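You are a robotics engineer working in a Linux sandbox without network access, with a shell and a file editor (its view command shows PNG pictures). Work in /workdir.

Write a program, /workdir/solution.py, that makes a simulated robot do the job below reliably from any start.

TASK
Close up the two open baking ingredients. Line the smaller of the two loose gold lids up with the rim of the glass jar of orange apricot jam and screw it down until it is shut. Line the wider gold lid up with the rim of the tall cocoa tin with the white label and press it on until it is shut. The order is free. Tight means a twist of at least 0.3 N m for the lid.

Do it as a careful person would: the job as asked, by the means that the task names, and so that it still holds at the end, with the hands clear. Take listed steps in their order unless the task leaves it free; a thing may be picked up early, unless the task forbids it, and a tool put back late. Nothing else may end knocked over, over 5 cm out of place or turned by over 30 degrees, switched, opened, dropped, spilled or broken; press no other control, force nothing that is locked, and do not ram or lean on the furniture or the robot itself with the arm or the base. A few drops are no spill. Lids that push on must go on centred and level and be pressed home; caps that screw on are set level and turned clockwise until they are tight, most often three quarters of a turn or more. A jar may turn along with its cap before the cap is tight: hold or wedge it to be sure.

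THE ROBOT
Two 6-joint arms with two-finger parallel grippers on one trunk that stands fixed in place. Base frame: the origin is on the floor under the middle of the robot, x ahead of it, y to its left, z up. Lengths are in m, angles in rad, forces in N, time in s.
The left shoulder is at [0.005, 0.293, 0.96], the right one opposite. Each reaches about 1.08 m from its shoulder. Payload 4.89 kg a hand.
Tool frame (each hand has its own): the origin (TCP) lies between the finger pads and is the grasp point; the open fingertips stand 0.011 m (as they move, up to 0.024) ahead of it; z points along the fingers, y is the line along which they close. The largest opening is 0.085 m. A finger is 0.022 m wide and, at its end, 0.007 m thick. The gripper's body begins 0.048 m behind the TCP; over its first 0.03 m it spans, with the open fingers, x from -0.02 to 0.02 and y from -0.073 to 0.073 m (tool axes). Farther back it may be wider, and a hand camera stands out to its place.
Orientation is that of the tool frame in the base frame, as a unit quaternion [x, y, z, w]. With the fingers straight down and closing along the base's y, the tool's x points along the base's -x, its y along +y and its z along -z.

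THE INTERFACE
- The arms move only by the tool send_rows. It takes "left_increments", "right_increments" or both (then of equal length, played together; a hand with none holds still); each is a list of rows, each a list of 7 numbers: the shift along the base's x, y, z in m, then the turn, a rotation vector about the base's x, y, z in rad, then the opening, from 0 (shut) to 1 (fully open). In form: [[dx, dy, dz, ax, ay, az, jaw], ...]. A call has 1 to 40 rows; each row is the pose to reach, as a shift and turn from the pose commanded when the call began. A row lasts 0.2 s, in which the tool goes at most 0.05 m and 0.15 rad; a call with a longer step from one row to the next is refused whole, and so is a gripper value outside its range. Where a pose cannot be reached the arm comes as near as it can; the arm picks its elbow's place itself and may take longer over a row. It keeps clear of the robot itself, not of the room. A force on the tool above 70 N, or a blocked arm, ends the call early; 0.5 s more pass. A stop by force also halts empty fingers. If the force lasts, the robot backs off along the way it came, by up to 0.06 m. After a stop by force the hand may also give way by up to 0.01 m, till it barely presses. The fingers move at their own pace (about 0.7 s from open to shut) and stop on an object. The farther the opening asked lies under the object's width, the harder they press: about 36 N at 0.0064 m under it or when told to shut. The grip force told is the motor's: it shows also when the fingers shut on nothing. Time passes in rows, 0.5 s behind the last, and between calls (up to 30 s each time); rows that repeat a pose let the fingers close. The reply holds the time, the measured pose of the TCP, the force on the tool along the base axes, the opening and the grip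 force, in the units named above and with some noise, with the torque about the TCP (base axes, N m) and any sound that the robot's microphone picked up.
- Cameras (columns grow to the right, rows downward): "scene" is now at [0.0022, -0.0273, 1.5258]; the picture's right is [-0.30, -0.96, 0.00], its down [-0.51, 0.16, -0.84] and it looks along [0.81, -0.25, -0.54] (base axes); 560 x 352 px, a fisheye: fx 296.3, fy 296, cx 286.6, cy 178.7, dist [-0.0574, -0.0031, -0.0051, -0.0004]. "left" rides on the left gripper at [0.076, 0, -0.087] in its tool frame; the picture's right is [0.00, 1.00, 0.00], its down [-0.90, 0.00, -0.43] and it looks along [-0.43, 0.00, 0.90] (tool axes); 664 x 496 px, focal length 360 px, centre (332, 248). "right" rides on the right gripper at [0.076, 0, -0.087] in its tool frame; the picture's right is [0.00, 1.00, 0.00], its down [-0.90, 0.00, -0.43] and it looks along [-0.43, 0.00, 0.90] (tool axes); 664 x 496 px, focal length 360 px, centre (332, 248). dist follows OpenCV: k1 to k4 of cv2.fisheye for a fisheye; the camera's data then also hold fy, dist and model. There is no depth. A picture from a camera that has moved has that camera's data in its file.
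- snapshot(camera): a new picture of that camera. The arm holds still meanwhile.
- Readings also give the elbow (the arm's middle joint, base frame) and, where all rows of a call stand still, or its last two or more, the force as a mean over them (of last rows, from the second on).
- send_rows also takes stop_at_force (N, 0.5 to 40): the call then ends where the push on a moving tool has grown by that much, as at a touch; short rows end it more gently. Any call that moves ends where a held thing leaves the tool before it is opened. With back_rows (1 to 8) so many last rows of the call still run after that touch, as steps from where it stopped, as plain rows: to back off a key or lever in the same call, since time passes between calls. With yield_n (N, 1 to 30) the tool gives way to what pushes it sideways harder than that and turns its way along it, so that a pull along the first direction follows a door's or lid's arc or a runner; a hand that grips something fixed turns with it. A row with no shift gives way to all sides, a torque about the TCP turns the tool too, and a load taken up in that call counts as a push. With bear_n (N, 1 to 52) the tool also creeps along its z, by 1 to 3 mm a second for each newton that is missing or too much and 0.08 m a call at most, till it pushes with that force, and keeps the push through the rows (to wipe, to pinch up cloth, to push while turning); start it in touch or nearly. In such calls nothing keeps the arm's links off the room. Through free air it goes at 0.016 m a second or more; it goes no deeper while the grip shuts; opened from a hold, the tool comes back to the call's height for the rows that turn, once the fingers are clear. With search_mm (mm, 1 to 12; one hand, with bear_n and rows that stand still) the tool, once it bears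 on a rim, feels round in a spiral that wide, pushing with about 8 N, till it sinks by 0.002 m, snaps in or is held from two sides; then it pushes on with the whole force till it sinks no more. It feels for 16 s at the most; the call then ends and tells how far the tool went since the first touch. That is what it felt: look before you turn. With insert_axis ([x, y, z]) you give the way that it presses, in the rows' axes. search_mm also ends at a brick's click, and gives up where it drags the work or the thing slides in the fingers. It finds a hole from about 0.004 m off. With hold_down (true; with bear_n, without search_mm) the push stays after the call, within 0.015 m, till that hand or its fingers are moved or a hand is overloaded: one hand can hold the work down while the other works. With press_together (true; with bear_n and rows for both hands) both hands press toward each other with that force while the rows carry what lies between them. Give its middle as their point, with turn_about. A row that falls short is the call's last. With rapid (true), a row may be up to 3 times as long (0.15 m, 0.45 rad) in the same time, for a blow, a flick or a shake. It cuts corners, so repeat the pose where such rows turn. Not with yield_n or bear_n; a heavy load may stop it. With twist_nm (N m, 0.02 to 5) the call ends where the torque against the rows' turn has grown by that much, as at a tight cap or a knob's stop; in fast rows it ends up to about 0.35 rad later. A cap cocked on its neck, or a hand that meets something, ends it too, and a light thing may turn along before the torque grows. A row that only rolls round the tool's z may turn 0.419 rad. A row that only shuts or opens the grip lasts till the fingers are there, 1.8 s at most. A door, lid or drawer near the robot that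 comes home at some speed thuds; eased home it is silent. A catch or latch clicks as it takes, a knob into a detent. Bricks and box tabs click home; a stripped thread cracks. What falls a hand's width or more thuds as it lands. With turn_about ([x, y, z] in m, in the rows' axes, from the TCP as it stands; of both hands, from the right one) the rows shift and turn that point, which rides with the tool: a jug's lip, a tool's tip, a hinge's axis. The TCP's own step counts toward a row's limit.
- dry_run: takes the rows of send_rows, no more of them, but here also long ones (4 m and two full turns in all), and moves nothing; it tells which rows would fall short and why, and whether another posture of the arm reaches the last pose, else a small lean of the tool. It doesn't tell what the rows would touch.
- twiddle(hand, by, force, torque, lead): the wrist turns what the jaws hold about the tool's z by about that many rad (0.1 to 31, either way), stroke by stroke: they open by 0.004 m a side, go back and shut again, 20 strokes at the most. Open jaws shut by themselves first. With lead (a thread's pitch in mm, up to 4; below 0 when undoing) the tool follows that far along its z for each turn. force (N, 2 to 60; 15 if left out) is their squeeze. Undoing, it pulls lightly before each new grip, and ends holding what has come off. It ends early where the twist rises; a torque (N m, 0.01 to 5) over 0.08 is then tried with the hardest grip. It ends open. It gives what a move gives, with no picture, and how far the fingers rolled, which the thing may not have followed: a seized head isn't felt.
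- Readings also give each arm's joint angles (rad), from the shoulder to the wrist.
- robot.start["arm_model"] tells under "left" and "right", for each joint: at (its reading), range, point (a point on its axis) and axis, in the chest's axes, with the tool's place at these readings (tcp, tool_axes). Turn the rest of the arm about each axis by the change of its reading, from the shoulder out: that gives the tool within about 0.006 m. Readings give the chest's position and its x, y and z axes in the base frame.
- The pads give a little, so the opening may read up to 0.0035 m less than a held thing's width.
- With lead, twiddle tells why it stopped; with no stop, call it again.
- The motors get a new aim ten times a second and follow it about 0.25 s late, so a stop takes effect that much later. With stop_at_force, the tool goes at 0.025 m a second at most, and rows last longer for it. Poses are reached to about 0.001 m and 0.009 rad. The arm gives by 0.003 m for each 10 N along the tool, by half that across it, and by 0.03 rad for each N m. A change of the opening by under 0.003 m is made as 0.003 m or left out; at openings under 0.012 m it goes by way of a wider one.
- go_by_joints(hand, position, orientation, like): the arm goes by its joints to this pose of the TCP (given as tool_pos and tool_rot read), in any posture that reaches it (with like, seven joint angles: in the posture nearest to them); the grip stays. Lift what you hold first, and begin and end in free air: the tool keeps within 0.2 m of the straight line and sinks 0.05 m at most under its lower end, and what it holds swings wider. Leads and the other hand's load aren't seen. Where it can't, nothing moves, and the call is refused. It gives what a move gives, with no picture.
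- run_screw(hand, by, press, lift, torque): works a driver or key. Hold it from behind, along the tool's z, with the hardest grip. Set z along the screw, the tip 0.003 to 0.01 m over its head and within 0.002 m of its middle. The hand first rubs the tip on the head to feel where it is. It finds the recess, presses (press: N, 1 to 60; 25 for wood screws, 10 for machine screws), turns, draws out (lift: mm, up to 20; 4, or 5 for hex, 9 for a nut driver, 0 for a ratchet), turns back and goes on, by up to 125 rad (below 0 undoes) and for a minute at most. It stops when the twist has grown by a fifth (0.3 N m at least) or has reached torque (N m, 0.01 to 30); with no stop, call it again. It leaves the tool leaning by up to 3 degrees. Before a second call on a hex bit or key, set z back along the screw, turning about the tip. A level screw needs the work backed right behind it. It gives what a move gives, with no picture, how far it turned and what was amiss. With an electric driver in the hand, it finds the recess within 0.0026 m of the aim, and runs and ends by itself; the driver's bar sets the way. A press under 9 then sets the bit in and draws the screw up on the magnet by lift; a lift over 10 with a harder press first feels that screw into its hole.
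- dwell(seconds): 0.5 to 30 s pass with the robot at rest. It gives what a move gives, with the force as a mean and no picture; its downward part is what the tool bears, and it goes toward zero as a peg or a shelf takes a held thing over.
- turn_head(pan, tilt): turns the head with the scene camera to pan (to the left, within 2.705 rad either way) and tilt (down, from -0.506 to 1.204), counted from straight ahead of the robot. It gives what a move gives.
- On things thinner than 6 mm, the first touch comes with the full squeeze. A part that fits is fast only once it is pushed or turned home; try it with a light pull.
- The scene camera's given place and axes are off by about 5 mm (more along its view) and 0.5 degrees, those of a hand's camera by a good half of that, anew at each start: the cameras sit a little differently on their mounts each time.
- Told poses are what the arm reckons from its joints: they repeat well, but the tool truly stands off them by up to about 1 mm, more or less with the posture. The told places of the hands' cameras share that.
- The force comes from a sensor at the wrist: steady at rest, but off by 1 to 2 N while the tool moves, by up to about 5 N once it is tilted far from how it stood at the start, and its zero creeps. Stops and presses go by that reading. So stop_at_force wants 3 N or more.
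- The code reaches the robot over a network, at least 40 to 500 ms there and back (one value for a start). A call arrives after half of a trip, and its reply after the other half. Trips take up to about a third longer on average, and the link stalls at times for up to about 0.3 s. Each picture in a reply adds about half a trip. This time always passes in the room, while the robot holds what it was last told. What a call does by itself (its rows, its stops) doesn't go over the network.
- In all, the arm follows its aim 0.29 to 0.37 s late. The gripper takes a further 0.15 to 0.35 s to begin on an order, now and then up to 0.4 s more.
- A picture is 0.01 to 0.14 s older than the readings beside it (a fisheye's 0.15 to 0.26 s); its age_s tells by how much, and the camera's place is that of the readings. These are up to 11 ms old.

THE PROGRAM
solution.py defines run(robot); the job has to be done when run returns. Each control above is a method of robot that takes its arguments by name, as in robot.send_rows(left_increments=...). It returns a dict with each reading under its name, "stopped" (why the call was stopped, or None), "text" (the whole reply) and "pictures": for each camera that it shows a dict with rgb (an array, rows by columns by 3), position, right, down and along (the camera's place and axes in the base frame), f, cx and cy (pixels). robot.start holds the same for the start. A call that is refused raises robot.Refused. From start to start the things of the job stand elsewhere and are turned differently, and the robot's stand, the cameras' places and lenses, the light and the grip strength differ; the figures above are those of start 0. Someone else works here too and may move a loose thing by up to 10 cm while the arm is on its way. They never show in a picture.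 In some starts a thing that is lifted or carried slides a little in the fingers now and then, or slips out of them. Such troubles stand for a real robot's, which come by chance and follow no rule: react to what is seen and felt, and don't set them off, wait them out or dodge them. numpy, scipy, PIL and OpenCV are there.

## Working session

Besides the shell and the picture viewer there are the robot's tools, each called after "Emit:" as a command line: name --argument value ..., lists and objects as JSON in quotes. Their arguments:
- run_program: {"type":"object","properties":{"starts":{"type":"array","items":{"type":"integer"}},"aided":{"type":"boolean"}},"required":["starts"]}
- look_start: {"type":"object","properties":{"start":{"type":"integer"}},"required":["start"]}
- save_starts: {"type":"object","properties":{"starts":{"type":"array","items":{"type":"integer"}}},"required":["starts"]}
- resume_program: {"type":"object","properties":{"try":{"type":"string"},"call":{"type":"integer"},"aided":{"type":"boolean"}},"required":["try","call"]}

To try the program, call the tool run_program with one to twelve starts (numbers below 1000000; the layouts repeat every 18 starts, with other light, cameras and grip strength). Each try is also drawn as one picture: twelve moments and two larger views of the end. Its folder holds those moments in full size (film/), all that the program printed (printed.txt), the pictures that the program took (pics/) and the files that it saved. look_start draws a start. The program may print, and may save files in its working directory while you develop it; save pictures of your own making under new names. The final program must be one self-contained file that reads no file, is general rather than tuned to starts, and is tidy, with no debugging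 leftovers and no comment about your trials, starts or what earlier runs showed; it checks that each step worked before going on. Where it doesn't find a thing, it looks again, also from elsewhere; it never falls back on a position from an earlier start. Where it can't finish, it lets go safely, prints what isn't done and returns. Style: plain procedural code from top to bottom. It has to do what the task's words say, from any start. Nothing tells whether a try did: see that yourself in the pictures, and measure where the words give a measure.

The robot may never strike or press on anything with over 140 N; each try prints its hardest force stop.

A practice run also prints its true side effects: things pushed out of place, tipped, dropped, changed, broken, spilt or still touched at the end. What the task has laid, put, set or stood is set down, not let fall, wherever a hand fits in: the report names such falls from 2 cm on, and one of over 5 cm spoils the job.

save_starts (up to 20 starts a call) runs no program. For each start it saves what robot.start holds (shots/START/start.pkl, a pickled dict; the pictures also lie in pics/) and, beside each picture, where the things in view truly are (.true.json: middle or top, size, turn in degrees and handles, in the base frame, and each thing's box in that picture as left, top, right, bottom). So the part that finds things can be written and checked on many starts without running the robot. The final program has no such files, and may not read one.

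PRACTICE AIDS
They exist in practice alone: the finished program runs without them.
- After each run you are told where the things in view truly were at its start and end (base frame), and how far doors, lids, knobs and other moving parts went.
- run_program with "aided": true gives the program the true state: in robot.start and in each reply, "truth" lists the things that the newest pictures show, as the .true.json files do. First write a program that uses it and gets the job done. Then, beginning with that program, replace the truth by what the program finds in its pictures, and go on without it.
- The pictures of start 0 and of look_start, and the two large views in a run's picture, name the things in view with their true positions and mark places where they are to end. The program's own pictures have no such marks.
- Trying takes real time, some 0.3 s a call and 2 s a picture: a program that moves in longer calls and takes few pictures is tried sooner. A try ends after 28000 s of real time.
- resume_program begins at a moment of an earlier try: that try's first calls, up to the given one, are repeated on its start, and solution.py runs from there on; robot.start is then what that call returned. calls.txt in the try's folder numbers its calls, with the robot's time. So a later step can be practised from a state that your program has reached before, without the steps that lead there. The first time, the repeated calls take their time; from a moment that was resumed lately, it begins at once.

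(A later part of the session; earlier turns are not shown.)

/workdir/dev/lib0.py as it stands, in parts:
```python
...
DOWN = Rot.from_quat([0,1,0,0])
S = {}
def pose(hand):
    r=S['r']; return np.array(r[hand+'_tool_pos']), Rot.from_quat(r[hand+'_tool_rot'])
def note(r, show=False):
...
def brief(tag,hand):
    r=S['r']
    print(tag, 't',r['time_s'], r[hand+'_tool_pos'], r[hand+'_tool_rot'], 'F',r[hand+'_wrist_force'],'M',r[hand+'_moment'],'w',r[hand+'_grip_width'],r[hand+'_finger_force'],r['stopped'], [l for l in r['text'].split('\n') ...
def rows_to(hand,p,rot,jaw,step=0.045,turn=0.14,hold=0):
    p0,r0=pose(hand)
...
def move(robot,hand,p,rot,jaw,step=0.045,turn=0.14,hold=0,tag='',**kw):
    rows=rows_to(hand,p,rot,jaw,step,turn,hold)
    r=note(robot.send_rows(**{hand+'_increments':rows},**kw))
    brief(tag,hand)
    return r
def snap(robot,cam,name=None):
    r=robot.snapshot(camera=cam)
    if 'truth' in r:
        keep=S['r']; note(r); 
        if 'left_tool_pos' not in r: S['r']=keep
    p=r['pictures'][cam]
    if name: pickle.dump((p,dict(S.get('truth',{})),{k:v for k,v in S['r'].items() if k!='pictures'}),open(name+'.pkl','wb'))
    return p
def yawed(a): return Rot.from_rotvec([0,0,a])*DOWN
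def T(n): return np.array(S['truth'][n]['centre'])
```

```bash
cd /workdir; cat > dev/mos.py <<'E'
import sys, cv2, numpy as np
out=sys.argv[1]; cols=int(sys.argv[2]); sc=float(sys.argv[3]); fs=sys.argv[4:]
ims=[]
for f in fs:
    i=cv2.imread(f); i=cv2.resize(i,(int(664*sc),int(496*sc)),interpolation=cv2.INTER_AREA)
    cv2.putText(i,'/'.join(f.split('/')[-3:]).replace('pics/',''),(4,14),0,0.45,(0,255,0),1); ims.append(i)
while len(ims)%cols: ims.append(np.zeros_like(ims[0]))
cv2.imwrite(out,np.vstack([np.hstack(ims[k:k+cols]) for k in range(0,len(ims),cols)]))
E
P=runs/002_start0/pics; python3 dev/mos.py m.png 2 1 $P/004_left.png $P/007_left.png $P/009_left.png $P/011_left.png;  python3 dev/mos.py m2.png 2 1 $P/002_left.png $P/015_left.png $P/017_right.png $P/020_right.png
```

```text
(no output)
```

View /workdir/m.png

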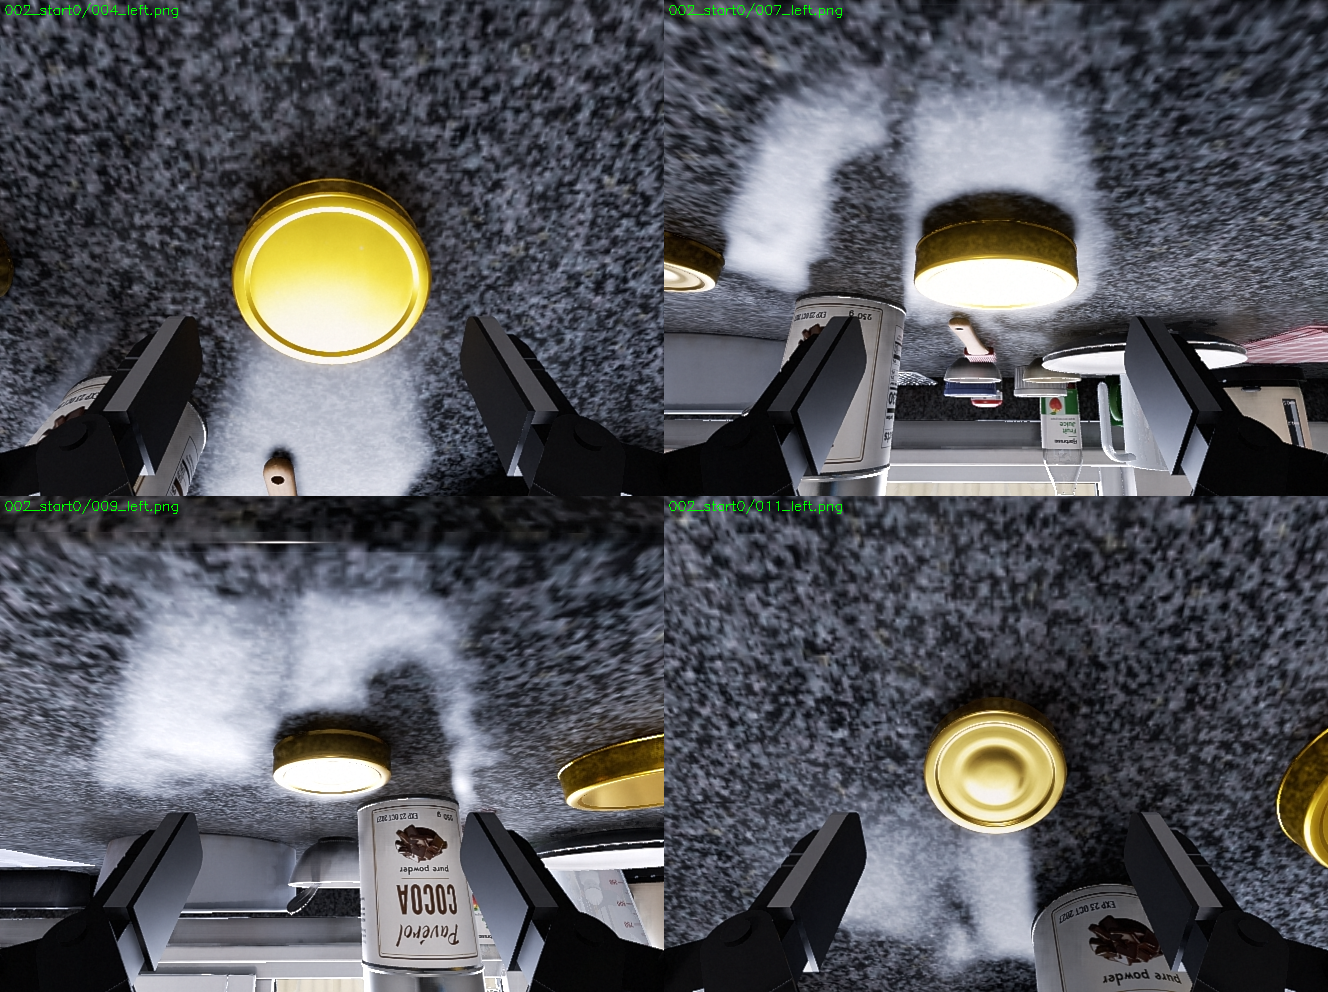

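View /workdir/m2.png

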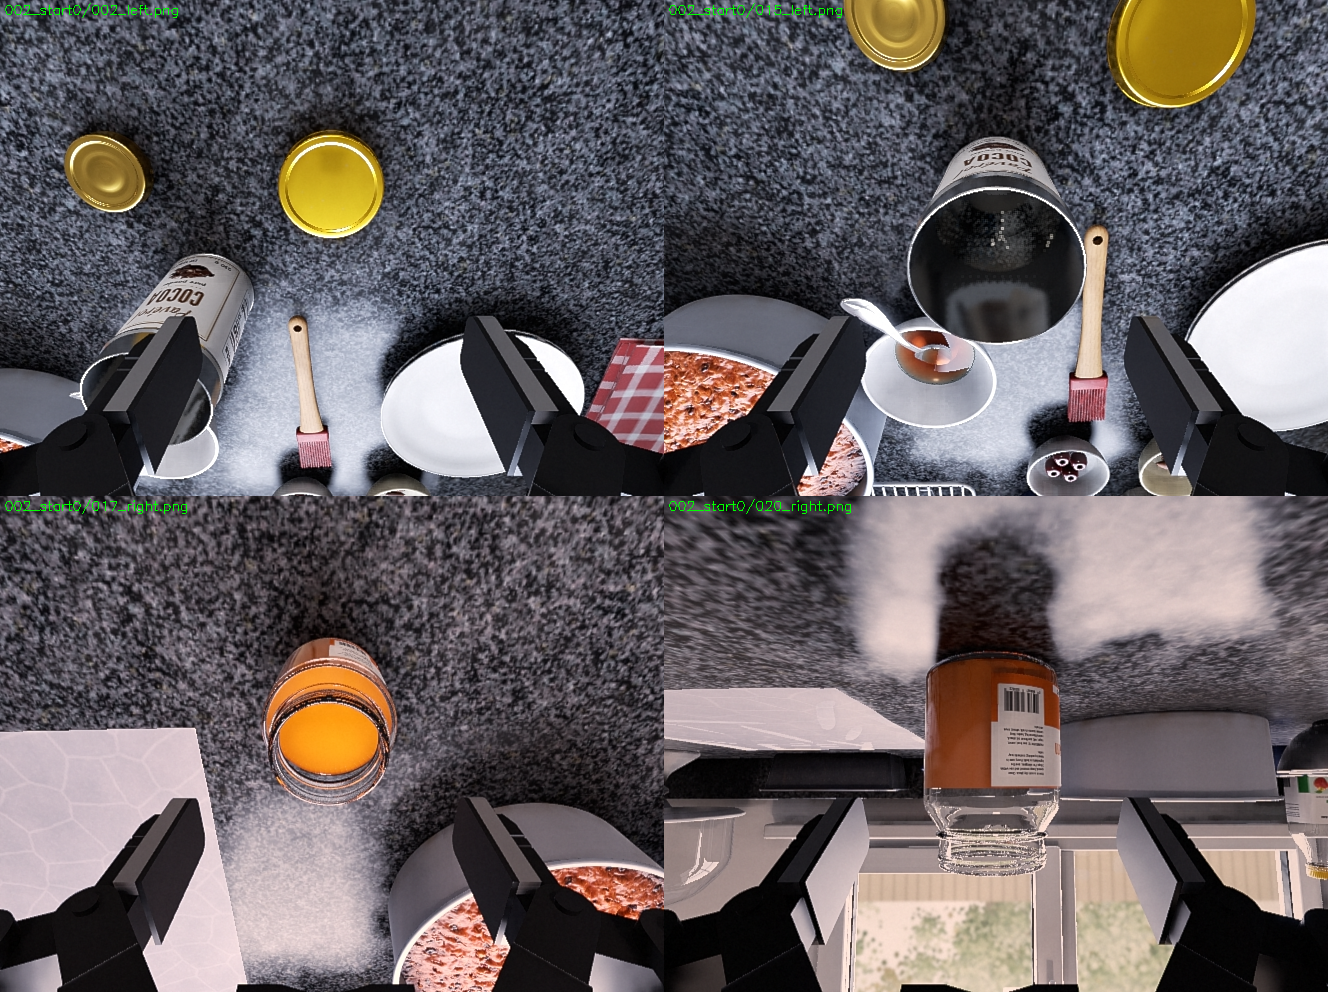

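```bash
cd /workdir; cat dev/lib0.py - > solution.py <<'E'
def run(robot):
    note(robot.start)
    w=T('wide'); s=T('small'); tin=T('cocoa tin'); jar=T('apricot jam jar')
    move(robot,'left',[w[0],w[1],1.10],DOWN,1)
    move(robot,'left',[w[0],w[1],0.94],DOWN,1)
    move(robot,'left',[w[0],w[1],0.94],DOWN,1)
    snap(robot,'left','b0')
    move(robot,'left',[w[0],w[1],0.915],DOWN,1,step=0.004,stop_at_force=4,tag='down')
    snap(robot,'left','b1'); print(S['truth']['wide'])
    move(robot,'left',None,None,0,hold=3,tag='grip')
    snap(robot,'left','b2'); print(S['truth']['wide'])
    move(robot,'left',[w[0],w[1],1.06],DOWN,0,tag='lift')
    snap(robot,'left','b3'); print(S['truth']['wide'])
    move(robot,'left',[tin[0],tin[1],1.06],DOWN,0,tag='over')
    snap(robot,'left','b4'); print(S['truth']['wide'])
E
```

```text
(no output)
```

Emit:
run_program --starts '[0]' --aided true

```text
start 0: the program ran to its end; ended at 13 s after 12 calls; force stops 0; side effects: cocoa/cap is still touched; picture: runs/003_start0/film.png
truly, at the start (base frame, m): apricot jam jar middle [0.775, -0.369, 0.951], turned 165.0 degrees; cocoa tin middle [0.78, 0.02, 0.963], turned -90.0 degrees; lid middle [0.68, 0.13, 0.909], turned -90.0 degrees; lid middle [0.67, -0.04, 0.907], turned -90.0 degrees
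truly, at the end (base frame, m): apricot jam jar middle [0.775, -0.369, 0.951], turned 165.0 degrees; cocoa tin middle [0.78, 0.02, 0.963], turned -90.0 degrees; lid middle [0.78, 0.02, 1.041], turned -90.0 degrees; teaspoon middle [0.884, -0.049, 0.942], turned 23.0 degrees; lid middle [0.67, -0.04, 0.907], turned -90.0 degrees; small bowl middle [0.922, -0.033, 0.925], turned -90.0 degrees; pastry brush middle [0.912, 0.105, 0.906], turned 4.0 degrees; glace cherry middle [1.059, 0.089, 0.916], turned 60.0 degrees; side plate middle [0.908, 0.279, 0.916], turned -70.0 degrees; fruit cake middle [0.986, -0.2, 0.93]; side plate middle [0.908, 0.28, 0.91], turned -90.0 degrees; cake tin middle [0.985, -0.2, 0.937], turned -90.0 degrees; glace cherry middle [1.067, 0.108, 0.916], turned 10.0 degrees; cherry dish middle [1.072, 0.095, 0.915], turned -90.0 degrees; glace cherry middle [1.078, 0.082, 0.916], turned -90.0 degrees; glace cherry middle [1.085, 0.1, 0.916], turned -40.0 degrees
truly, parts that move: top drawer slides from 0 (shut) to 475 (open) mm: 0 at the start, 0 to 0 on the way, 0 at the end; second drawer slides from 0 (shut) to 475 (open) mm: 0 at the start, 0 to 0 on the way, 0 at the end
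 t 1.9 [0.6802, 0.1301, 1.1] [0.001, 1.0, 0.0, -0.001] F [-0.4, -0.4, 0.2] M [0.02, -0.03, 0.02] w 0.0852 0.1 None ["left joints allow a turn about the tool's z of: [3.142, -2.793]"]
 t 3.5 [0.6795, 0.1303, 0.9399] [0.0, 1.0, 0.0, 0.0] F [-0.2, 0.0, 0.3] M [-0.01, -0.06, -0.01] w 0.0852 0.0 None ["left joints allow a turn about the tool's z of: [3.316, -2.793]"]
 t 4.5 [0.6806, 0.1297, 0.9399] [0.0, 1.0, 0.0, 0.0] F [0.0, -0.3, 0.3] M [0.03, 0.0, 0.01] w 0.0852 0.1 None ["left joints allow a turn about the tool's z of: [3.316, -2.793]"]
down t 6.7 [0.6798, 0.1299, 0.9246] [0.0, 1.0, 0.0, 0.0] F [-0.1, 0.1, 0.0] M [-0.04, 0.0, 0.0] w 0.0852 0.0 stopped in row 6 (left hand): the force on the tool changed by as much as was asked; the commanded pose now lies on the row's line, as far along as the tool got ["left joints allow a turn about the tool's z of: [3.316, -2.793]", "stopped in row 6 (left hand): the force on the tool changed by as much as was asked; the commanded pose now lies on the row's line, as far along as the tool got"]
{'name': 'lid', 'centre': [0.68, 0.13, 0.909], 'size': [0.086, 0.086, 0.018], 'yaw': -90.0, 'tilt': 0, 'foot_top_z': [0.9, 0.918]}
grip t 8.9 [0.6797, 0.1297, 0.9277] [0.0, 1.0, 0.0, 0.002] F [-1.1, 1.8, 6.4] M [-0.22, -0.03, 0.01] w 0.082 36.2 None ["left joints allow a turn about the tool's z of: [3.316, -2.793]"]
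{'name': 'lid', 'centre': [0.68, 0.13, 0.909], 'size': [0.086, 0.086, 0.018], 'yaw': -90.0, 'tilt': 0, 'foot_top_z': [0.9, 0.918]}
lift t 10.6 [0.68, 0.1303, 1.0573] [0.0, 1.0, 0.0, 0.001] F [0.1, -0.2, 0.8] M [0.02, 0.02, 0.0] w 0.082 35.5 None ["left joints allow a turn about the tool's z of: [3.316, -2.793]"]
{'name': 'lid', 'centre': [0.68, 0.13, 1.039], 'size': [0.086, 0.086, 0.018], 'yaw': -90.0, 'tilt': 0, 'foot_top_z': [1.03, 1.048]}
over t 12.4 [0.7803, 0.0199, 1.0606] [0.001, 1.0, 0.001, -0.002] F [-0.7, -0.4, -0.3] M [0.03, -0.09, 0.0] w 0.082 36.2 None ["left joints allow a turn about the tool's z of: [3.316, -2.618]"]
{'name': 'lid', 'centre': [0.78, 0.019, 1.041], 'size': [0.086, 0.086, 0.018], 'yaw': -90.0, 'tilt': 1, 'foot_top_z': [1.031, 1.05]}
```

```bash
cd /workdir; P=runs/003_start0/pics; ls $P/*.png; python3 dev/mos.py m.png 2 1 $(ls $P/*_left.png | sed -n '2,5p')
```

```text
runs/003_start0/pics/000_left.png
runs/003_start0/pics/000_right.png
runs/003_start0/pics/000_scene.png
runs/003_start0/pics/004_left.png
runs/003_start0/pics/007_left.png
runs/003_start0/pics/009_left.png
runs/003_start0/pics/011_left.png
runs/003_start0/pics/014_left.png
```

View /workdir/m.png

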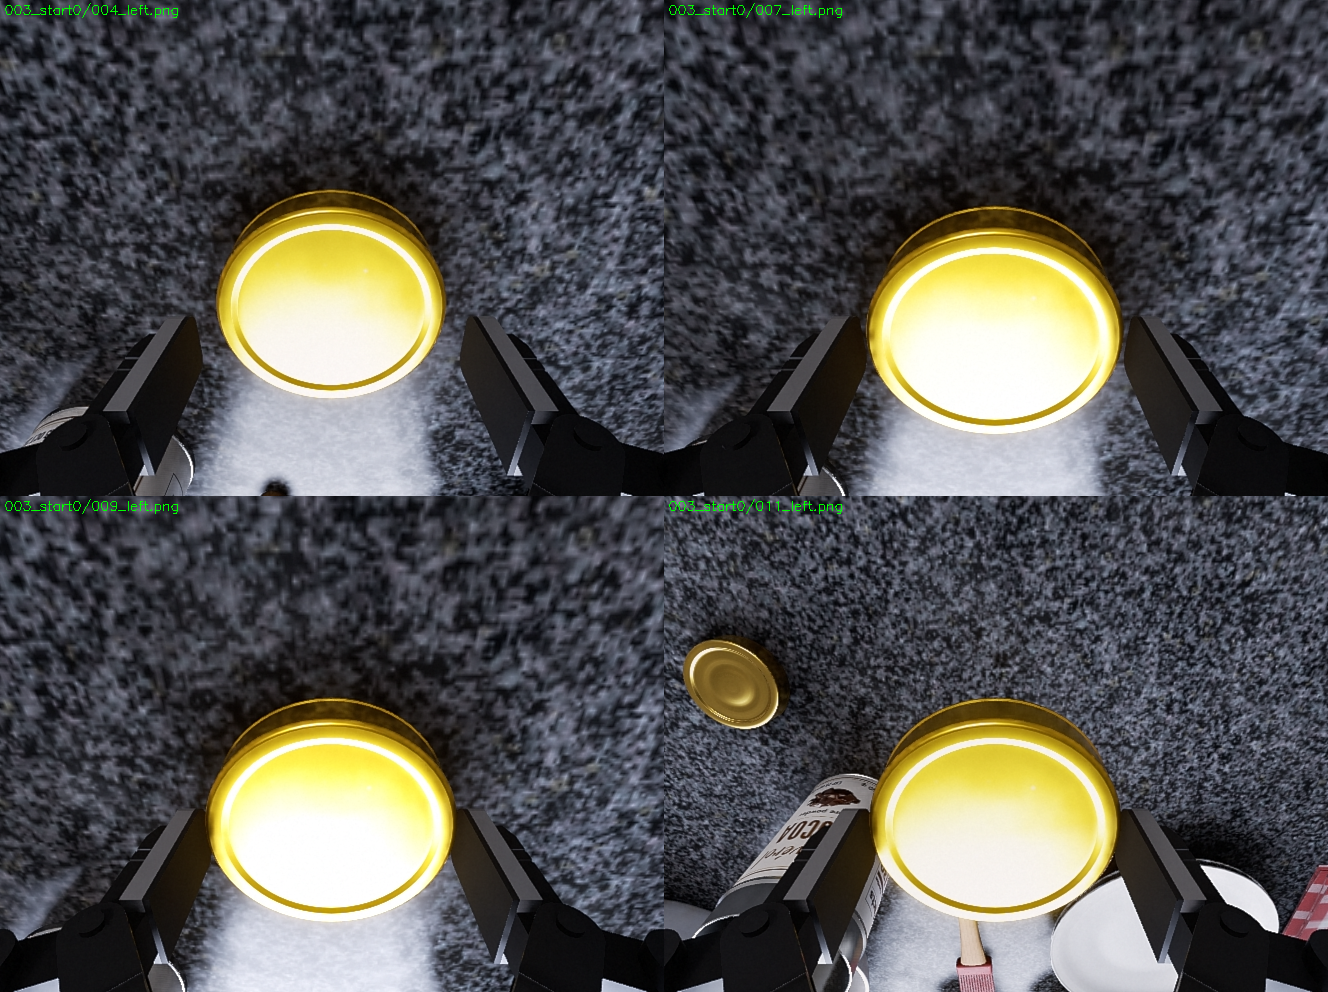

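```bash
cd /workdir; python3 - <<'E'
s=open('dev/lib0.py').read()
s=s.replace("""r['stopped'], [l for l in r['text'].split('\\n') if not l.startswith(('left_','right_','chest','head','time_s'))])""","""[l for l in r['text'].split('\\n') if not l.startswith(('left_','right_','chest','head','time_s','left joints','right joints'))])""")
s+='''
def tr(n):
    t=S['truth'][n]; print('   TRUE',n,t['centre'],t['yaw'],t['tilt'],t['foot_top_z'])
def still(robot,hand,jaw,n=3,tag='',**kw):
    r=note(robot.send_rows(**{hand+'_increments':[[0,0,0,0,0,0,jaw]]*n},**kw)); brief(tag,hand); return r
def rel(robot,hand,d,a,jaw,n=1,tag='',hold=0,**kw):
    rows=[[*(np.array(d,float)*k/n),*(np.array(a,float)*k/n),jaw] for k in range(1,n+1)]
    rows=[[float(x) for x in r] for r in rows+[rows[-1]]*hold]
    r=note(robot.send_rows(**{hand+'_increments':rows},**kw)); brief(tag,hand); return r
'''
open('dev/lib0.py','w').write(s)
E
cat dev/lib0.py - > solution.py <<'E'
def run(robot):
    note(robot.start)
    w=T('wide'); s=T('small'); tin=T('cocoa tin'); jar=T('apricot jam jar')
    H='left'
    move(robot,H,[w[0],w[1],1.10],DOWN,1)
    move(robot,H,[w[0],w[1],0.94],DOWN,1)
    move(robot,H,[w[0],w[1],0.915],DOWN,1,step=0.002,stop_at_force=4,tag='down')
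    still(robot,H,0,tag='grip')
    move(robot,H,[w[0],w[1],1.06],DOWN,0,tag='lift')
    move(robot,H,[tin[0],tin[1],1.06],DOWN,0,tag='over')
    snap(robot,H); tr('wide')
    rel(robot,H,[0,0,-0.04],[0,0,0],0,n=20,stop_at_force=4,tag='touch')
    snap(robot,H); tr('wide')
    for f in (8,15,25,35):
        still(robot,H,0,n=6,bear_n=f,tag='bear%d'%f)
    snap(robot,H); tr('wide'); tr('cocoa tin')
    still(robot,H,1,tag='open')
    rel(robot,H,[0,0,0.05],[0,0,0],1,n=3)
    snap(robot,H); tr('wide')
    still(robot,H,0,tag='shut')
    rel(robot,H,[0,0,-0.06],[0,0,0],0,n=20,stop_at_force=4,tag='touch')
    still(robot,H,0,n=10,bear_n=40,tag='bear')
    rel(robot,H,[0,0,0.06],[0,0,0],0,n=3)
    snap(robot,H); tr('wide')
    move(robot,H,[0.5,0.2,1.15],DOWN,1)
    H='right'
    move(robot,H,[s[0],s[1]-0.03,1.10],DOWN,1)
    move(robot,H,[s[0],s[1],0.96],DOWN,0.9)
    move(robot,H,[s[0],s[1],0.90],DOWN,0.9,step=0.003,stop_at_force=4,tag='down')
    rel(robot,H,[0,0,0.005],[0,0,0],0.9)
    still(robot,H,0,tag='grip')
    snap(robot,H); tr('small')
    move(robot,H,[s[0],s[1],1.04],DOWN,0,tag='lift')
    move(robot,H,[jar[0],jar[1],1.04],DOWN,0,tag='over')
    snap(robot,H); tr('small')
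    rel(robot,H,[0,0,-0.04],[0,0,0],0,n=20,stop_at_force=4,tag='touch')
    snap(robot,H); tr('small')
    for k in range(5):
        rel(robot,H,[0,0,0],[0,0,-0.5],0,n=5,bear_n=8,tag='turn')
    snap(robot,H); tr('small'); tr('apricot jam jar')
E
```

```text
(no output)
```

Emit:
run_program --starts '[0]' --aided true

```text
start 0: the program ran to its end; ended at 68 s after 40 calls; force stops 0; side effects: jam/cap is still touched; picture: runs/004_start0/film.png
truly, at the start (base frame, m): apricot jam jar middle [0.775, -0.369, 0.951], turned 165.0 degrees; cocoa tin middle [0.78, 0.02, 0.963], turned -90.0 degrees; lid middle [0.68, 0.13, 0.909], turned -90.0 degrees; lid middle [0.67, -0.04, 0.907], turned -90.0 degrees
truly, at the end (base frame, m): apricot jam jar middle [0.776, -0.367, 0.952], turned 152.0 degrees; cocoa tin middle [0.78, 0.02, 0.963], turned -90.0 degrees; lid middle [0.776, -0.368, 1.002], turned 127.0 degrees; fruit cake middle [0.986, -0.2, 0.93]; cake tin middle [0.985, -0.2, 0.937], turned -90.0 degrees; teaspoon middle [0.884, -0.049, 0.942], turned 23.0 degrees; lid middle [0.78, 0.02, 1.02], turned -90.0 degrees; baking paper middle [0.998, -0.63, 0.9], its own corners [[0.805, -0.469, 0.901], [0.811, -0.799, 0.9], [1.191, -0.791, 0.901], [1.184, -0.461, 0.9]], 100% lying open; small bowl middle [0.922, -0.033, 0.925], turned -90.0 degrees
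truly, parts that move: top drawer slides from 0 (shut) to 475 (open) mm: 0 at the start, 0 to 0 on the way, 0 at the end; second drawer slides from 0 (shut) to 475 (open) mm: 0 at the start, 0 to 0 on the way, 0 at the end; left middle cupboard door turns from 0 (shut) to 108 (open) degrees: 0 at the start, 0 to 0 on the way, 0 at the end

 t 35.4 [0.7797, 0.02, 1.0892] [0.0, 1.0, -0.002, -0.002] F [-0.1, 0.2, -0.4] M [-0.05, -0.01, 0.0] w 0.0 29.3 []
   TRUE wide [0.78, 0.02, 1.02] -90.0 0 [1.011, 1.029]
 t 38.9 [0.4994, 0.1995, 1.1505] [0.001, 1.0, 0.003, 0.0] F [0.0, 0.0, -0.2] M [-0.01, -0.01, 0.0] w 0.0848 0.0 []
 t 41.0 [0.67, -0.0694, 1.1004] [0.001, 1.0, -0.002, -0.001] F [-0.4, 0.2, 0.9] M [-0.03, -0.06, -0.01] w 0.0852 0.0 []
 t 42.6 [0.6695, -0.0408, 0.9602] [0.001, 1.0, -0.001, 0.0] F [0.5, -0.1, 0.5] M [0.02, 0.09, -0.01] w 0.0772 0.0 []
down t 46.9 [0.6703, -0.0401, 0.9141] [-0.004, 1.0, 0.003, 0.0] F [0.7, 1.6, 1.3] M [-0.22, 0.11, 0.0] w 0.0772 0.3 ["stopped in row 18 (right hand): the force on the tool changed by as much as was asked; the commanded pose now lies on the row's line, as far along as the tool got"]
 t 47.9 [0.6704, -0.0402, 0.9194] [-0.003, 1.0, 0.003, 0.001] F [0.6, 0.3, -0.6] M [-0.05, 0.11, -0.02] w 0.0772 0.1 []
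grip t 50.2 [0.6704, -0.0403, 0.9195] [-0.003, 1.0, 0.003, 0.001] F [0.6, 0.1, -0.8] M [-0.02, 0.11, -0.02] w 0.0612 36.1 []
   TRUE small [0.67, -0.04, 0.907] -90.0 0 [0.9, 0.915]
lift t 51.9 [0.6697, -0.0401, 1.0393] [0.001, 1.0, 0.0, 0.0] F [0.2, 1.0, -1.2] M [-0.14, 0.03, -0.01] w 0.0612 36.0 []
over t 54.2 [0.7752, -0.369, 1.0404] [0.001, 1.0, 0.0, 0.0] F [0.5, 0.8, -0.2] M [-0.11, 0.08, 0.01] w 0.0612 35.5 []
   TRUE small [0.775, -0.369, 1.028] -91.0 1 [1.021, 1.035]
touch t 58.1 [0.7755, -0.3689, 1.0148] [0.001, 1.0, 0.001, 0.0] F [-0.4, -0.1, 0.3] M [0.03, 0.01, 0.01] w 0.0612 35.5 ["stopped in row 15 (right hand): the force on the tool changed by as much as was asked; the commanded pose now lies on the row's line, as far along as the tool got"]
   TRUE small [0.775, -0.368, 1.003] -91.0 1 [0.995, 1.01]
turn t 60.2 [0.7748, -0.3689, 1.0145] [0.246, 0.969, 0.002, 0.002] F [-1.3, -1.1, 7.5] M [0.01, 0.05, 0.04] w 0.0612 35.8 []
turn t 62.0 [0.7747, -0.3676, 1.0144] [0.479, 0.878, 0.003, 0.003] F [0.2, 1.3, 6.5] M [0.16, 0.01, 0.03] w 0.0612 36.0 []
turn t 63.7 [0.7752, -0.3682, 1.0143] [0.681, 0.733, 0.003, 0.004] F [-0.3, 1.9, 7.3] M [0.08, -0.24, 0.05] w 0.0612 35.4 []
turn t 65.5 [0.7754, -0.3682, 1.014] [0.84, 0.542, 0.004, 0.005] F [0.3, 1.5, 7.9] M [-0.08, -0.12, 0.06] w 0.0612 35.7 []
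turn t 67.3 [0.7755, -0.3687, 1.0139] [0.949, 0.317, 0.004, 0.003] F [-0.1, 1.6, 8.6] M [-0.27, -0.17, 0.04] w 0.0612 35.7 []
   TRUE small [0.776, -0.368, 1.002] 127.0 1 [0.994, 1.01]
   TRUE apricot jam jar [0.776, -0.367, 0.952] 152.0 1 [0.899, 1.005]
```

```bash
cd /workdir; cat runs/004_start0/printed.txt
```

```text
 t 1.9 [0.6799, 0.1299, 1.0997] [0.001, 1.0, 0.0, -0.001] F [-0.2, -0.4, 0.2] M [0.03, -0.01, 0.02] w 0.0852 0.1 []
 t 3.5 [0.6796, 0.1303, 0.9401] [0.0, 1.0, 0.0, 0.0] F [-0.3, 0.0, 0.3] M [-0.01, -0.05, -0.01] w 0.0852 0.0 []
down t 6.4 [0.6803, 0.1298, 0.9242] [0.0, 1.0, 0.0, 0.0] F [-0.2, -0.3, 0.7] M [-0.01, 0.02, 0.01] w 0.0855 0.5 ["stopped in row 11 (left hand): the force on the tool changed by as much as was asked; the commanded pose now lies on the row's line, as far along as the tool got"]
grip t 8.1 [0.6801, 0.13, 0.9276] [0.0, 1.0, 0.0, 0.002] F [-1.2, -1.1, 6.2] M [0.08, -0.01, 0.03] w 0.082 35.0 []
lift t 9.7 [0.6804, 0.1301, 1.056] [0.0, 1.0, 0.0, 0.001] F [0.4, -0.2, -0.7] M [0.0, 0.05, 0.03] w 0.082 34.5 []
over t 11.3 [0.7796, 0.0198, 1.0608] [0.001, 1.0, 0.001, -0.002] F [-0.7, -0.2, 0.2] M [-0.01, -0.08, 0.01] w 0.082 35.2 []
   TRUE wide [0.779, 0.02, 1.042] -90.0 0 [1.032, 1.051]
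touch t 13.7 [0.7796, 0.0198, 1.0529] [0.0, 1.0, 0.001, -0.002] F [0.3, 0.0, 0.1] M [-0.01, 0.05, -0.01] w 0.082 34.9 ["stopped in row 7 (left hand): the force on the tool changed by as much as was asked; the commanded pose now lies on the row's line, as far along as the tool got"]
   TRUE wide [0.779, 0.02, 1.034] -90.0 2 [1.024, 1.045]
bear8 t 16.0 [0.7801, 0.0202, 1.0399] [0.0, 1.0, 0.0, -0.001] F [1.8, -0.3, 8.7] M [-0.03, 0.07, 0.02] w 0.082 34.8 []
bear15 t 17.9 [0.7805, 0.0197, 1.0388] [0.0, 1.0, 0.0, 0.002] F [3.1, -1.8, 14.5] M [0.1, 0.05, 0.02] w 0.082 34.9 ['heard: snap']
bear25 t 19.9 [0.7804, 0.0198, 1.0388] [0.0, 1.0, -0.001, 0.005] F [2.6, -1.5, 25.0] M [0.13, -0.01, 0.03] w 0.082 35.3 []
bear35 t 21.9 [0.7802, 0.0198, 1.0387] [0.0, 1.0, -0.001, 0.007] F [3.0, -1.2, 35.7] M [0.12, -0.01, 0.02] w 0.082 35.2 []
   TRUE wide [0.78, 0.02, 1.02] -90.0 0 [1.011, 1.029]
   TRUE cocoa tin [0.78, 0.02, 0.963] -90.0 0 [0.9, 1.026]
open t 24.8 [0.7808, 0.0196, 1.0388] [0.0, 1.0, 0.0, 0.007] F [0.1, 0.1, 0.4] M [-0.03, 0.03, 0.0] w 0.0852 0.0 []
 t 26.2 [0.7794, 0.0202, 1.0687] [0.0, 1.0, -0.002, -0.003] F [-0.2, -0.3, -0.6] M [0.02, -0.02, -0.03] w 0.0852 0.2 []
   TRUE wide [0.78, 0.02, 1.02] -90.0 0 [1.011, 1.029]
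shut t 29.0 [0.7795, 0.0202, 1.0686] [0.0, 1.0, -0.002, -0.003] F [-0.1, -0.3, -0.6] M [0.02, -0.01, -0.02] w 0.0 28.9 []
touch t 31.2 [0.7795, 0.0201, 1.0533] [0.0, 1.0, -0.002, -0.003] F [-1.1, 0.0, 1.1] M [0.01, -0.07, 0.0] w 0.0 25.4 ["stopped in row 8 (left hand): the force on the tool changed by as much as was asked; the commanded pose now lies on the row's line, as far along as the tool got"]
bear t 34.0 [0.7792, 0.0203, 1.0526] [0.0, 1.0, -0.005, 0.005] F [0.3, 0.1, 40.7] M [-0.05, 0.06, -0.01] w 0.0 25.9 []
 t 35.4 [0.7797, 0.02, 1.0892] [0.0, 1.0, -0.002, -0.002] F [-0.1, 0.2, -0.4] M [-0.05, -0.01, 0.0] w 0.0 29.3 []
   TRUE wide [0.78, 0.02, 1.02] -90.0 0 [1.011, 1.029]
 t 38.9 [0.4994, 0.1995, 1.1505] [0.001, 1.0, 0.003, 0.0] F [0.0, 0.0, -0.2] M [-0.01, -0.01, 0.0] w 0.0848 0.0 []
 t 41.0 [0.67, -0.0694, 1.1004] [0.001, 1.0, -0.002, -0.001] F [-0.4, 0.2, 0.9] M [-0.03, -0.06, -0.01] w 0.0852 0.0 []
 t 42.6 [0.6695, -0.0408, 0.9602] [0.001, 1.0, -0.001, 0.0] F [0.5, -0.1, 0.5] M [0.02, 0.09, -0.01] w 0.0772 0.0 []
down t 46.9 [0.6703, -0.0401, 0.9141] [-0.004, 1.0, 0.003, 0.0] F [0.7, 1.6, 1.3] M [-0.22, 0.11, 0.0] w 0.0772 0.3 ["stopped in row 18 (right hand): the force on the tool changed by as much as was asked; the commanded pose now lies on the row's line, as far along as the tool got"]
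 t 47.9 [0.6704, -0.0402, 0.9194] [-0.003, 1.0, 0.003, 0.001] F [0.6, 0.3, -0.6] M [-0.05, 0.11, -0.02] w 0.0772 0.1 []
grip t 50.2 [0.6704, -0.0403, 0.9195] [-0.003, 1.0, 0.003, 0.001] F [0.6, 0.1, -0.8] M [-0.02, 0.11, -0.02] w 0.0612 36.1 []
   TRUE small [0.67, -0.04, 0.907] -90.0 0 [0.9, 0.915]
lift t 51.9 [0.6697, -0.0401, 1.0393] [0.001, 1.0, 0.0, 0.0] F [0.2, 1.0, -1.2] M [-0.14, 0.03, -0.01] w 0.0612 36.0 []
over t 54.2 [0.7752, -0.369, 1.0404] [0.001, 1.0, 0.0, 0.0] F [0.5, 0.8, -0.2] M [-0.11, 0.08, 0.01] w 0.0612 35.5 []
   TRUE small [0.775, -0.369, 1.028] -91.0 1 [1.021, 1.035]
touch t 58.1 [0.7755, -0.3689, 1.0148] [0.001, 1.0, 0.001, 0.0] F [-0.4, -0.1, 0.3] M [0.03, 0.01, 0.01] w 0.0612 35.5 ["stopped in row 15 (right hand): the force on the tool changed by as much as was asked; the commanded pose now lies on the row's line, as far along as the tool got"]
   TRUE small [0.775, -0.368, 1.003] -91.0 1 [0.995, 1.01]
turn t 60.2 [0.7748, -0.3689, 1.0145] [0.246, 0.969, 0.002, 0.002] F [-1.3, -1.1, 7.5] M [0.01, 0.05, 0.04] w 0.0612 35.8 []
turn t 62.0 [0.7747, -0.3676, 1.0144] [0.479, 0.878, 0.003, 0.003] F [0.2, 1.3, 6.5] M [0.16, 0.01, 0.03] w 0.0612 36.0 []
turn t 63.7 [0.7752, -0.3682, 1.0143] [0.681, 0.733, 0.003, 0.004] F [-0.3, 1.9, 7.3] M [0.08, -0.24, 0.05] w 0.0612 35.4 []
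turn t 65.5 [0.7754, -0.3682, 1.014] [0.84, 0.542, 0.004, 0.005] F [0.3, 1.5, 7.9] M [-0.08, -0.12, 0.06] w 0.0612 35.7 []
turn t 67.3 [0.7755, -0.3687, 1.0139] [0.949, 0.317, 0.004, 0.003] F [-0.1, 1.6, 8.6] M [-0.27, -0.17, 0.04] w 0.0612 35.7 []
   TRUE small [0.776, -0.368, 1.002] 127.0 1 [0.994, 1.01]
   TRUE apricot jam jar [0.776, -0.367, 0.952] 152.0 1 [0.899, 1.005]
```

```bash
cd /workdir; tail -9 runs/004_start0/calls.txt; cat dev/lib0.py - > solution.py <<'E'
def run(robot):
    note(robot.start)
    H='right'
    brief('start',H)
    still(robot,H,0,n=6,bear_n=30,tag='bear')
    snap(robot,H); tr('small'); tr('apricot jam jar')
    for rep in range(3):
        for k in range(5):
            r=rel(robot,H,[0,0,0],[0,0,-0.5],0,n=5,bear_n=30,twist_nm=0.8,tag='turn')
            snap(robot,H); tr('small'); tr('apricot jam jar')
            if r['stopped']: return
        rel(robot,H,[0,0,0.008],[0,0,0],0,n=1,tag='unload')
        still(robot,H,0.85,n=2,tag='open')
        rel(robot,H,[0,0,0],[0,0,2.5],0.85,n=8,tag='back')
        still(robot,H,0,n=2,tag='shut')
        still(robot,H,0,n=6,bear_n=30,tag='bear')
E
```

```text
32 54.4 s snapshot
33 58.1 s send_rows
34 58.3 s snapshot
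35 60.2 s send_rows
36 62.0 s send_rows
37 63.7 s send_rows
38 65.5 s send_rows
39 67.3 s send_rows
40 67.5 s snapshot
```

Emit:
resume_program --try "004_start0" --call 33 --aided true

```text
start 0: the program ran to its end; ended at 120 s after 47 calls; force stops 0; side effects: jam is still touched; picture: runs/005_start0/film.png
truly, at the start (base frame, m): apricot jam jar middle [0.775, -0.369, 0.951], turned 165.0 degrees; cocoa tin middle [0.78, 0.02, 0.963], turned -90.0 degrees; lid middle [0.68, 0.13, 0.909], turned -90.0 degrees; lid middle [0.67, -0.04, 0.907], turned -90.0 degrees
truly, at the end (base frame, m): apricot jam jar middle [0.795, -0.368, 0.951], turned 1.0 degrees; cocoa tin middle [0.78, 0.02, 0.963], turned -90.0 degrees; lid middle [0.795, -0.368, 1.0], turned -109.0 degrees; fruit cake middle [0.986, -0.2, 0.93]; cake tin middle [0.985, -0.2, 0.937], turned -90.0 degrees; teaspoon middle [0.884, -0.049, 0.942], turned 23.0 degrees; baking paper middle [0.998, -0.63, 0.9], its own corners [[0.805, -0.469, 0.901], [0.811, -0.799, 0.9], [1.191, -0.791, 0.901], [1.184, -0.461, 0.9]], 100% lying open; lid middle [0.78, 0.02, 1.02], turned -90.0 degrees; small bowl middle [0.922, -0.033, 0.925], turned -90.0 degrees
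truly, parts that move: top drawer slides from 0 (shut) to 475 (open) mm: 0 at the start, 0 to 0 on the way, 0 at the end; second drawer slides from 0 (shut) to 475 (open) mm: 0 at the start, 0 to 0 on the way, 0 at the end; left middle cupboard door turns from 0 (shut) to 108 (open) degrees: 0 at the start, 0 to 0 on the way, 0 at the end

unload t 91.5 [0.7763, -0.3685, 1.0025] [0.948, 0.32, 0.003, 0.0] F [0.5, -0.5, 14.9] M [-0.13, 0.06, 0.19] w 0.0605 36.0 []
open t 93.5 [0.7763, -0.3685, 1.0025] [0.948, 0.32, 0.003, 0.0] F [0.1, 0.7, 0.3] M [-0.12, 0.02, -0.02] w 0.072 0.1 []
back t 96.0 [0.7749, -0.3688, 0.9943] [0.001, 1.0, 0.001, -0.002] F [0.9, 0.1, -0.6] M [-0.01, 0.13, -0.01] w 0.072 0.0 []
shut t 98.2 [0.7749, -0.3686, 0.9945] [0.0, 1.0, 0.001, -0.002] F [0.6, 0.5, -0.2] M [-0.08, 0.07, -0.01] w 0.0653 34.8 []
bear t 100.1 [0.7748, -0.3686, 0.9945] [0.0, 1.0, 0.001, 0.003] F [-4.9, -0.5, 30.2] M [0.07, 0.15, -0.01] w 0.0653 35.7 []
turn t 101.9 [0.7765, -0.369, 0.9946] [0.24, 0.971, -0.001, 0.009] F [1.4, -1.0, 29.4] M [-0.15, 0.05, 0.38] w 0.0647 34.7 []
   TRUE small [0.778, -0.369, 1.0] -42.0 0 [0.993, 1.007]
   TRUE apricot jam jar [0.778, -0.369, 0.951] 68.0 0 [0.9, 1.003]
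turn t 104.0 [0.7767, -0.37, 0.9948] [0.474, 0.88, -0.001, 0.007] F [1.6, -1.1, 31.5] M [-0.32, 0.23, 0.36] w 0.0647 34.6 []
   TRUE small [0.778, -0.371, 1.0] -69.0 0 [0.993, 1.007]
   TRUE apricot jam jar [0.778, -0.371, 0.951] 40.0 0 [0.9, 1.003]
turn t 106.0 [0.7764, -0.3692, 0.9948] [0.677, 0.736, 0.001, 0.005] F [0.0, 0.1, 29.4] M [-0.28, 0.16, 0.32] w 0.0647 33.6 []
   TRUE small [0.777, -0.371, 1.0] -96.0 0 [0.993, 1.007]
   TRUE apricot jam jar [0.777, -0.371, 0.951] 13.0 0 [0.9, 1.003]
turn t 108.0 [0.7765, -0.3691, 0.9944] [0.838, 0.546, 0.006, 0.006] F [-0.1, -0.6, 29.8] M [-0.18, 0.12, 0.35] w 0.064 31.4 []
   TRUE small [0.776, -0.372, 1.0] -120.0 0 [0.993, 1.007]
   TRUE apricot jam jar [0.776, -0.372, 0.951] -10.0 0 [0.9, 1.003]
turn t 110.1 [0.7768, -0.3688, 0.9943] [0.947, 0.322, 0.007, 0.005] F [2.5, -0.2, 28.9] M [-0.19, 0.15, 0.39] w 0.064 31.1 []
   TRUE small [0.774, -0.371, 1.0] -147.0 0 [0.993, 1.007]
   TRUE apricot jam jar [0.774, -0.371, 0.951] -37.0 0 [0.9, 1.003]
unload t 111.3 [0.7768, -0.3688, 0.9943] [0.947, 0.32, 0.007, 0.005] F [3.9, -0.6, 13.6] M [-0.19, -0.06, 0.2] w 0.064 31.0 []
open t 113.3 [0.7768, -0.3688, 0.9943] [0.948, 0.319, 0.007, 0.005] F [1.4, 0.6, -0.2] M [-0.11, 0.22, 0.0] w 0.0724 0.0 []
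back t 115.7 [0.7753, -0.3695, 0.9865] [0.001, 1.0, -0.004, -0.001] F [-0.7, -1.3, 1.2] M [-0.1, -0.02, -0.03] w 0.0728 0.9 []
shut t 117.8 [0.7753, -0.369, 0.9886] [0.002, 1.0, 0.0, 0.003] F [-0.3, -0.7, 4.7] M [-0.1, 0.02, -0.02] w 0.0657 35.1 []
bear t 119.8 [0.7751, -0.369, 0.9884] [0.002, 1.0, 0.0, 0.011] F [-5.3, -1.5, 31.0] M [-0.04, -0.14, -0.03] w 0.0657 35.1 []
```

```bash
cd /workdir; head -18 runs/005_start0/printed.txt
```

```text
start t 58.1 [0.7756, -0.3688, 1.0147] [0.001, 1.0, 0.001, 0.0] F [-0.4, -0.1, 0.3] M [0.03, 0.01, 0.01] w 0.0612 35.9 ["stopped in row 15 (right hand): the force on the tool changed by as much as was asked; the commanded pose now lies on the row's line, as far along as the tool got"]
bear t 60.1 [0.7755, -0.3699, 1.0142] [0.001, 1.0, -0.001, 0.006] F [-1.1, -2.9, 30.1] M [-0.09, 0.1, 0.0] w 0.0612 36.0 []
   TRUE small [0.775, -0.369, 1.002] -90.0 0 [0.995, 1.01]
   TRUE apricot jam jar [0.775, -0.369, 0.951] 165.0 0 [0.9, 1.003]
turn t 62.2 [0.7755, -0.37, 1.0137] [0.245, 0.969, -0.004, 0.006] F [-0.8, -2.7, 30.3] M [-0.12, 0.06, 0.05] w 0.0612 36.1 []
   TRUE small [0.775, -0.369, 1.002] -119.0 0 [0.995, 1.009]
   TRUE apricot jam jar [0.775, -0.369, 0.951] 165.0 0 [0.9, 1.003]
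turn t 64.3 [0.7752, -0.3698, 1.0132] [0.479, 0.878, -0.001, 0.006] F [0.5, -2.1, 28.5] M [-0.34, 0.36, 0.05] w 0.0612 35.9 []
   TRUE small [0.775, -0.369, 1.002] -148.0 0 [0.995, 1.009]
   TRUE apricot jam jar [0.775, -0.369, 0.951] 165.0 0 [0.9, 1.003]
turn t 66.5 [0.7752, -0.3698, 1.0127] [0.683, 0.731, 0.0, 0.005] F [-2.4, -1.9, 29.1] M [-0.17, 0.28, 0.01] w 0.0612 35.6 []
   TRUE small [0.775, -0.369, 1.001] -176.0 0 [0.994, 1.009]
   TRUE apricot jam jar [0.775, -0.369, 0.951] 165.0 0 [0.9, 1.003]
turn t 68.6 [0.7752, -0.3698, 1.0124] [0.84, 0.543, 0.0, 0.004] F [-3.5, -1.5, 30.6] M [-0.19, 0.14, 0.05] w 0.0612 35.7 []
   TRUE small [0.776, -0.369, 1.001] 156.0 0 [0.994, 1.008]
   TRUE apricot jam jar [0.775, -0.369, 0.951] 165.0 0 [0.9, 1.003]
turn t 70.6 [0.7751, -0.3697, 1.012] [0.949, 0.316, 0.002, 0.004] F [-3.9, -2.7, 31.7] M [-0.02, 0.2, 0.04] w 0.0612 35.9 []
   TRUE small [0.776, -0.369, 1.001] 127.0 0 [0.994, 1.008]
```

```bash
cd /workdir; sed -n 19,40p runs/005_start0/printed.txt
```

```text
   TRUE apricot jam jar [0.776, -0.369, 0.951] 165.0 0 [0.9, 1.003]
unload t 71.9 [0.7752, -0.3697, 1.012] [0.949, 0.316, 0.001, 0.004] F [-2.1, -2.4, 16.3] M [-0.03, 0.02, 0.03] w 0.0612 35.9 []
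open t 73.9 [0.7756, -0.3699, 1.0114] [0.949, 0.316, 0.002, 0.005] F [0.1, 0.6, 0.4] M [-0.1, 0.02, 0.01] w 0.072 0.1 []
back t 76.2 [0.7752, -0.3682, 1.0045] [0.001, 1.0, 0.002, -0.002] F [0.5, -0.2, -0.4] M [0.01, 0.08, 0.0] w 0.072 0.0 []
shut t 78.4 [0.7751, -0.3692, 1.0049] [0.003, 1.0, 0.001, -0.002] F [0.4, -1.2, -0.4] M [-0.04, 0.06, 0.01] w 0.0605 35.6 []
bear t 80.4 [0.7754, -0.3695, 1.0045] [0.003, 1.0, 0.001, 0.003] F [-4.6, -2.8, 29.7] M [-0.08, 0.24, -0.03] w 0.0605 35.9 []
turn t 82.1 [0.7754, -0.3696, 1.0042] [0.246, 0.969, -0.001, 0.005] F [-1.2, -0.8, 27.2] M [-0.17, 0.02, 0.06] w 0.0605 35.3 []
   TRUE small [0.776, -0.369, 1.001] 99.0 0 [0.993, 1.008]
   TRUE apricot jam jar [0.776, -0.369, 0.951] 164.0 0 [0.9, 1.003]
turn t 84.2 [0.7755, -0.3694, 1.0038] [0.478, 0.878, -0.001, 0.006] F [-3.7, -0.8, 30.0] M [-0.24, 0.26, 0.05] w 0.0605 35.9 []
   TRUE small [0.776, -0.369, 1.0] 70.0 0 [0.993, 1.007]
   TRUE apricot jam jar [0.776, -0.369, 0.951] 164.0 0 [0.9, 1.003]
turn t 86.2 [0.7755, -0.3698, 1.0028] [0.677, 0.736, -0.002, 0.004] F [-1.4, -0.9, 29.6] M [-0.4, 0.35, 0.34] w 0.0605 35.6 []
   TRUE small [0.776, -0.37, 1.0] 43.0 0 [0.993, 1.007]
   TRUE apricot jam jar [0.776, -0.37, 0.951] 151.0 0 [0.9, 1.003]
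turn t 88.3 [0.7756, -0.3688, 1.0023] [0.838, 0.545, 0.0, 0.001] F [-5.3, -0.5, 32.6] M [-0.01, 0.28, 0.29] w 0.0605 35.7 []
   TRUE small [0.776, -0.368, 1.0] 14.0 0 [0.993, 1.007]
   TRUE apricot jam jar [0.776, -0.369, 0.951] 123.0 0 [0.9, 1.003]
turn t 90.3 [0.7763, -0.3685, 1.0025] [0.947, 0.322, 0.003, 0.0] F [-1.9, 0.1, 30.1] M [-0.1, 0.26, 0.33] w 0.0605 35.4 []
   TRUE small [0.776, -0.368, 1.0] -14.0 0 [0.993, 1.007]
   TRUE apricot jam jar [0.776, -0.368, 0.951] 95.0 0 [0.9, 1.003]
unload t 91.5 [0.7763, -0.3685, 1.0025] [0.948, 0.32, 0.003, 0.0] F [0.5, -0.5, 14.9] M [-0.13, 0.06, 0.19] w 0.0605 36.0 []
```

```bash
cd /workdir; cat dev/lib0.py - > solution.py <<'E'
def run(robot):
    note(robot.start)
    H='left'
    p0,r0=pose(H)
    cmd=p0.copy(); cr=r0
    rng=np.random.default_rng(0)
    for k in range(9):
        tgt=np.array([0.65,0.1,1.15])+rng.uniform(-0.08,0.08,3) if k%3==0 else cmd+rng.uniform(-0.002,0.002,3)
        ro=yawed(rng.uniform(-1,1)) if k%3==0 else cr
        d=tgt-cmd; a=(ro*cr.inv()).as_rotvec()
        n=int(max(1,np.ceil(np.linalg.norm(d)/0.045),np.ceil(np.linalg.norm(a)/0.14)))
        note(robot.send_rows(left_increments=[[*map(float,d*j/n),*map(float,a*j/n),1.0] for j in range(1,n+1)]))
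        cmd=tgt; cr=ro
        p,r=pose(H); e1=(np.round((p-cmd)*1e3,1),np.round((r*cr.inv()).as_rotvec()*1e3))
        note(robot.dwell(seconds=0.5))
        p,r=pose(H); print(k,*e1,np.round((p-cmd)*1e3,1),np.round((r*cr.inv()).as_rotvec()*1e3))
    move(robot,'left',[0.6,0.12,1.15],DOWN,1)
    move(robot,'right',[0.6,-0.15,1.2],Rot.from_rotvec([0,0,1.57])*Rot.from_rotvec([0,-1.1,0])*DOWN,1)
    snap(robot,'right','c0')
    move(robot,'left',[0.6,0.12,1.15],yawed(1.57),1)
    snap(robot,'right','c1')
    r=robot.dry_run(left_increments=[[0.23,-0.10,-0.11,0,0,0,1]]); print(r)
    r=robot.dry_run(left_increments=[[0.13,-0.10,-0.11,0,0,0,1]]); print(r)
E
```

```text
(no output)
```

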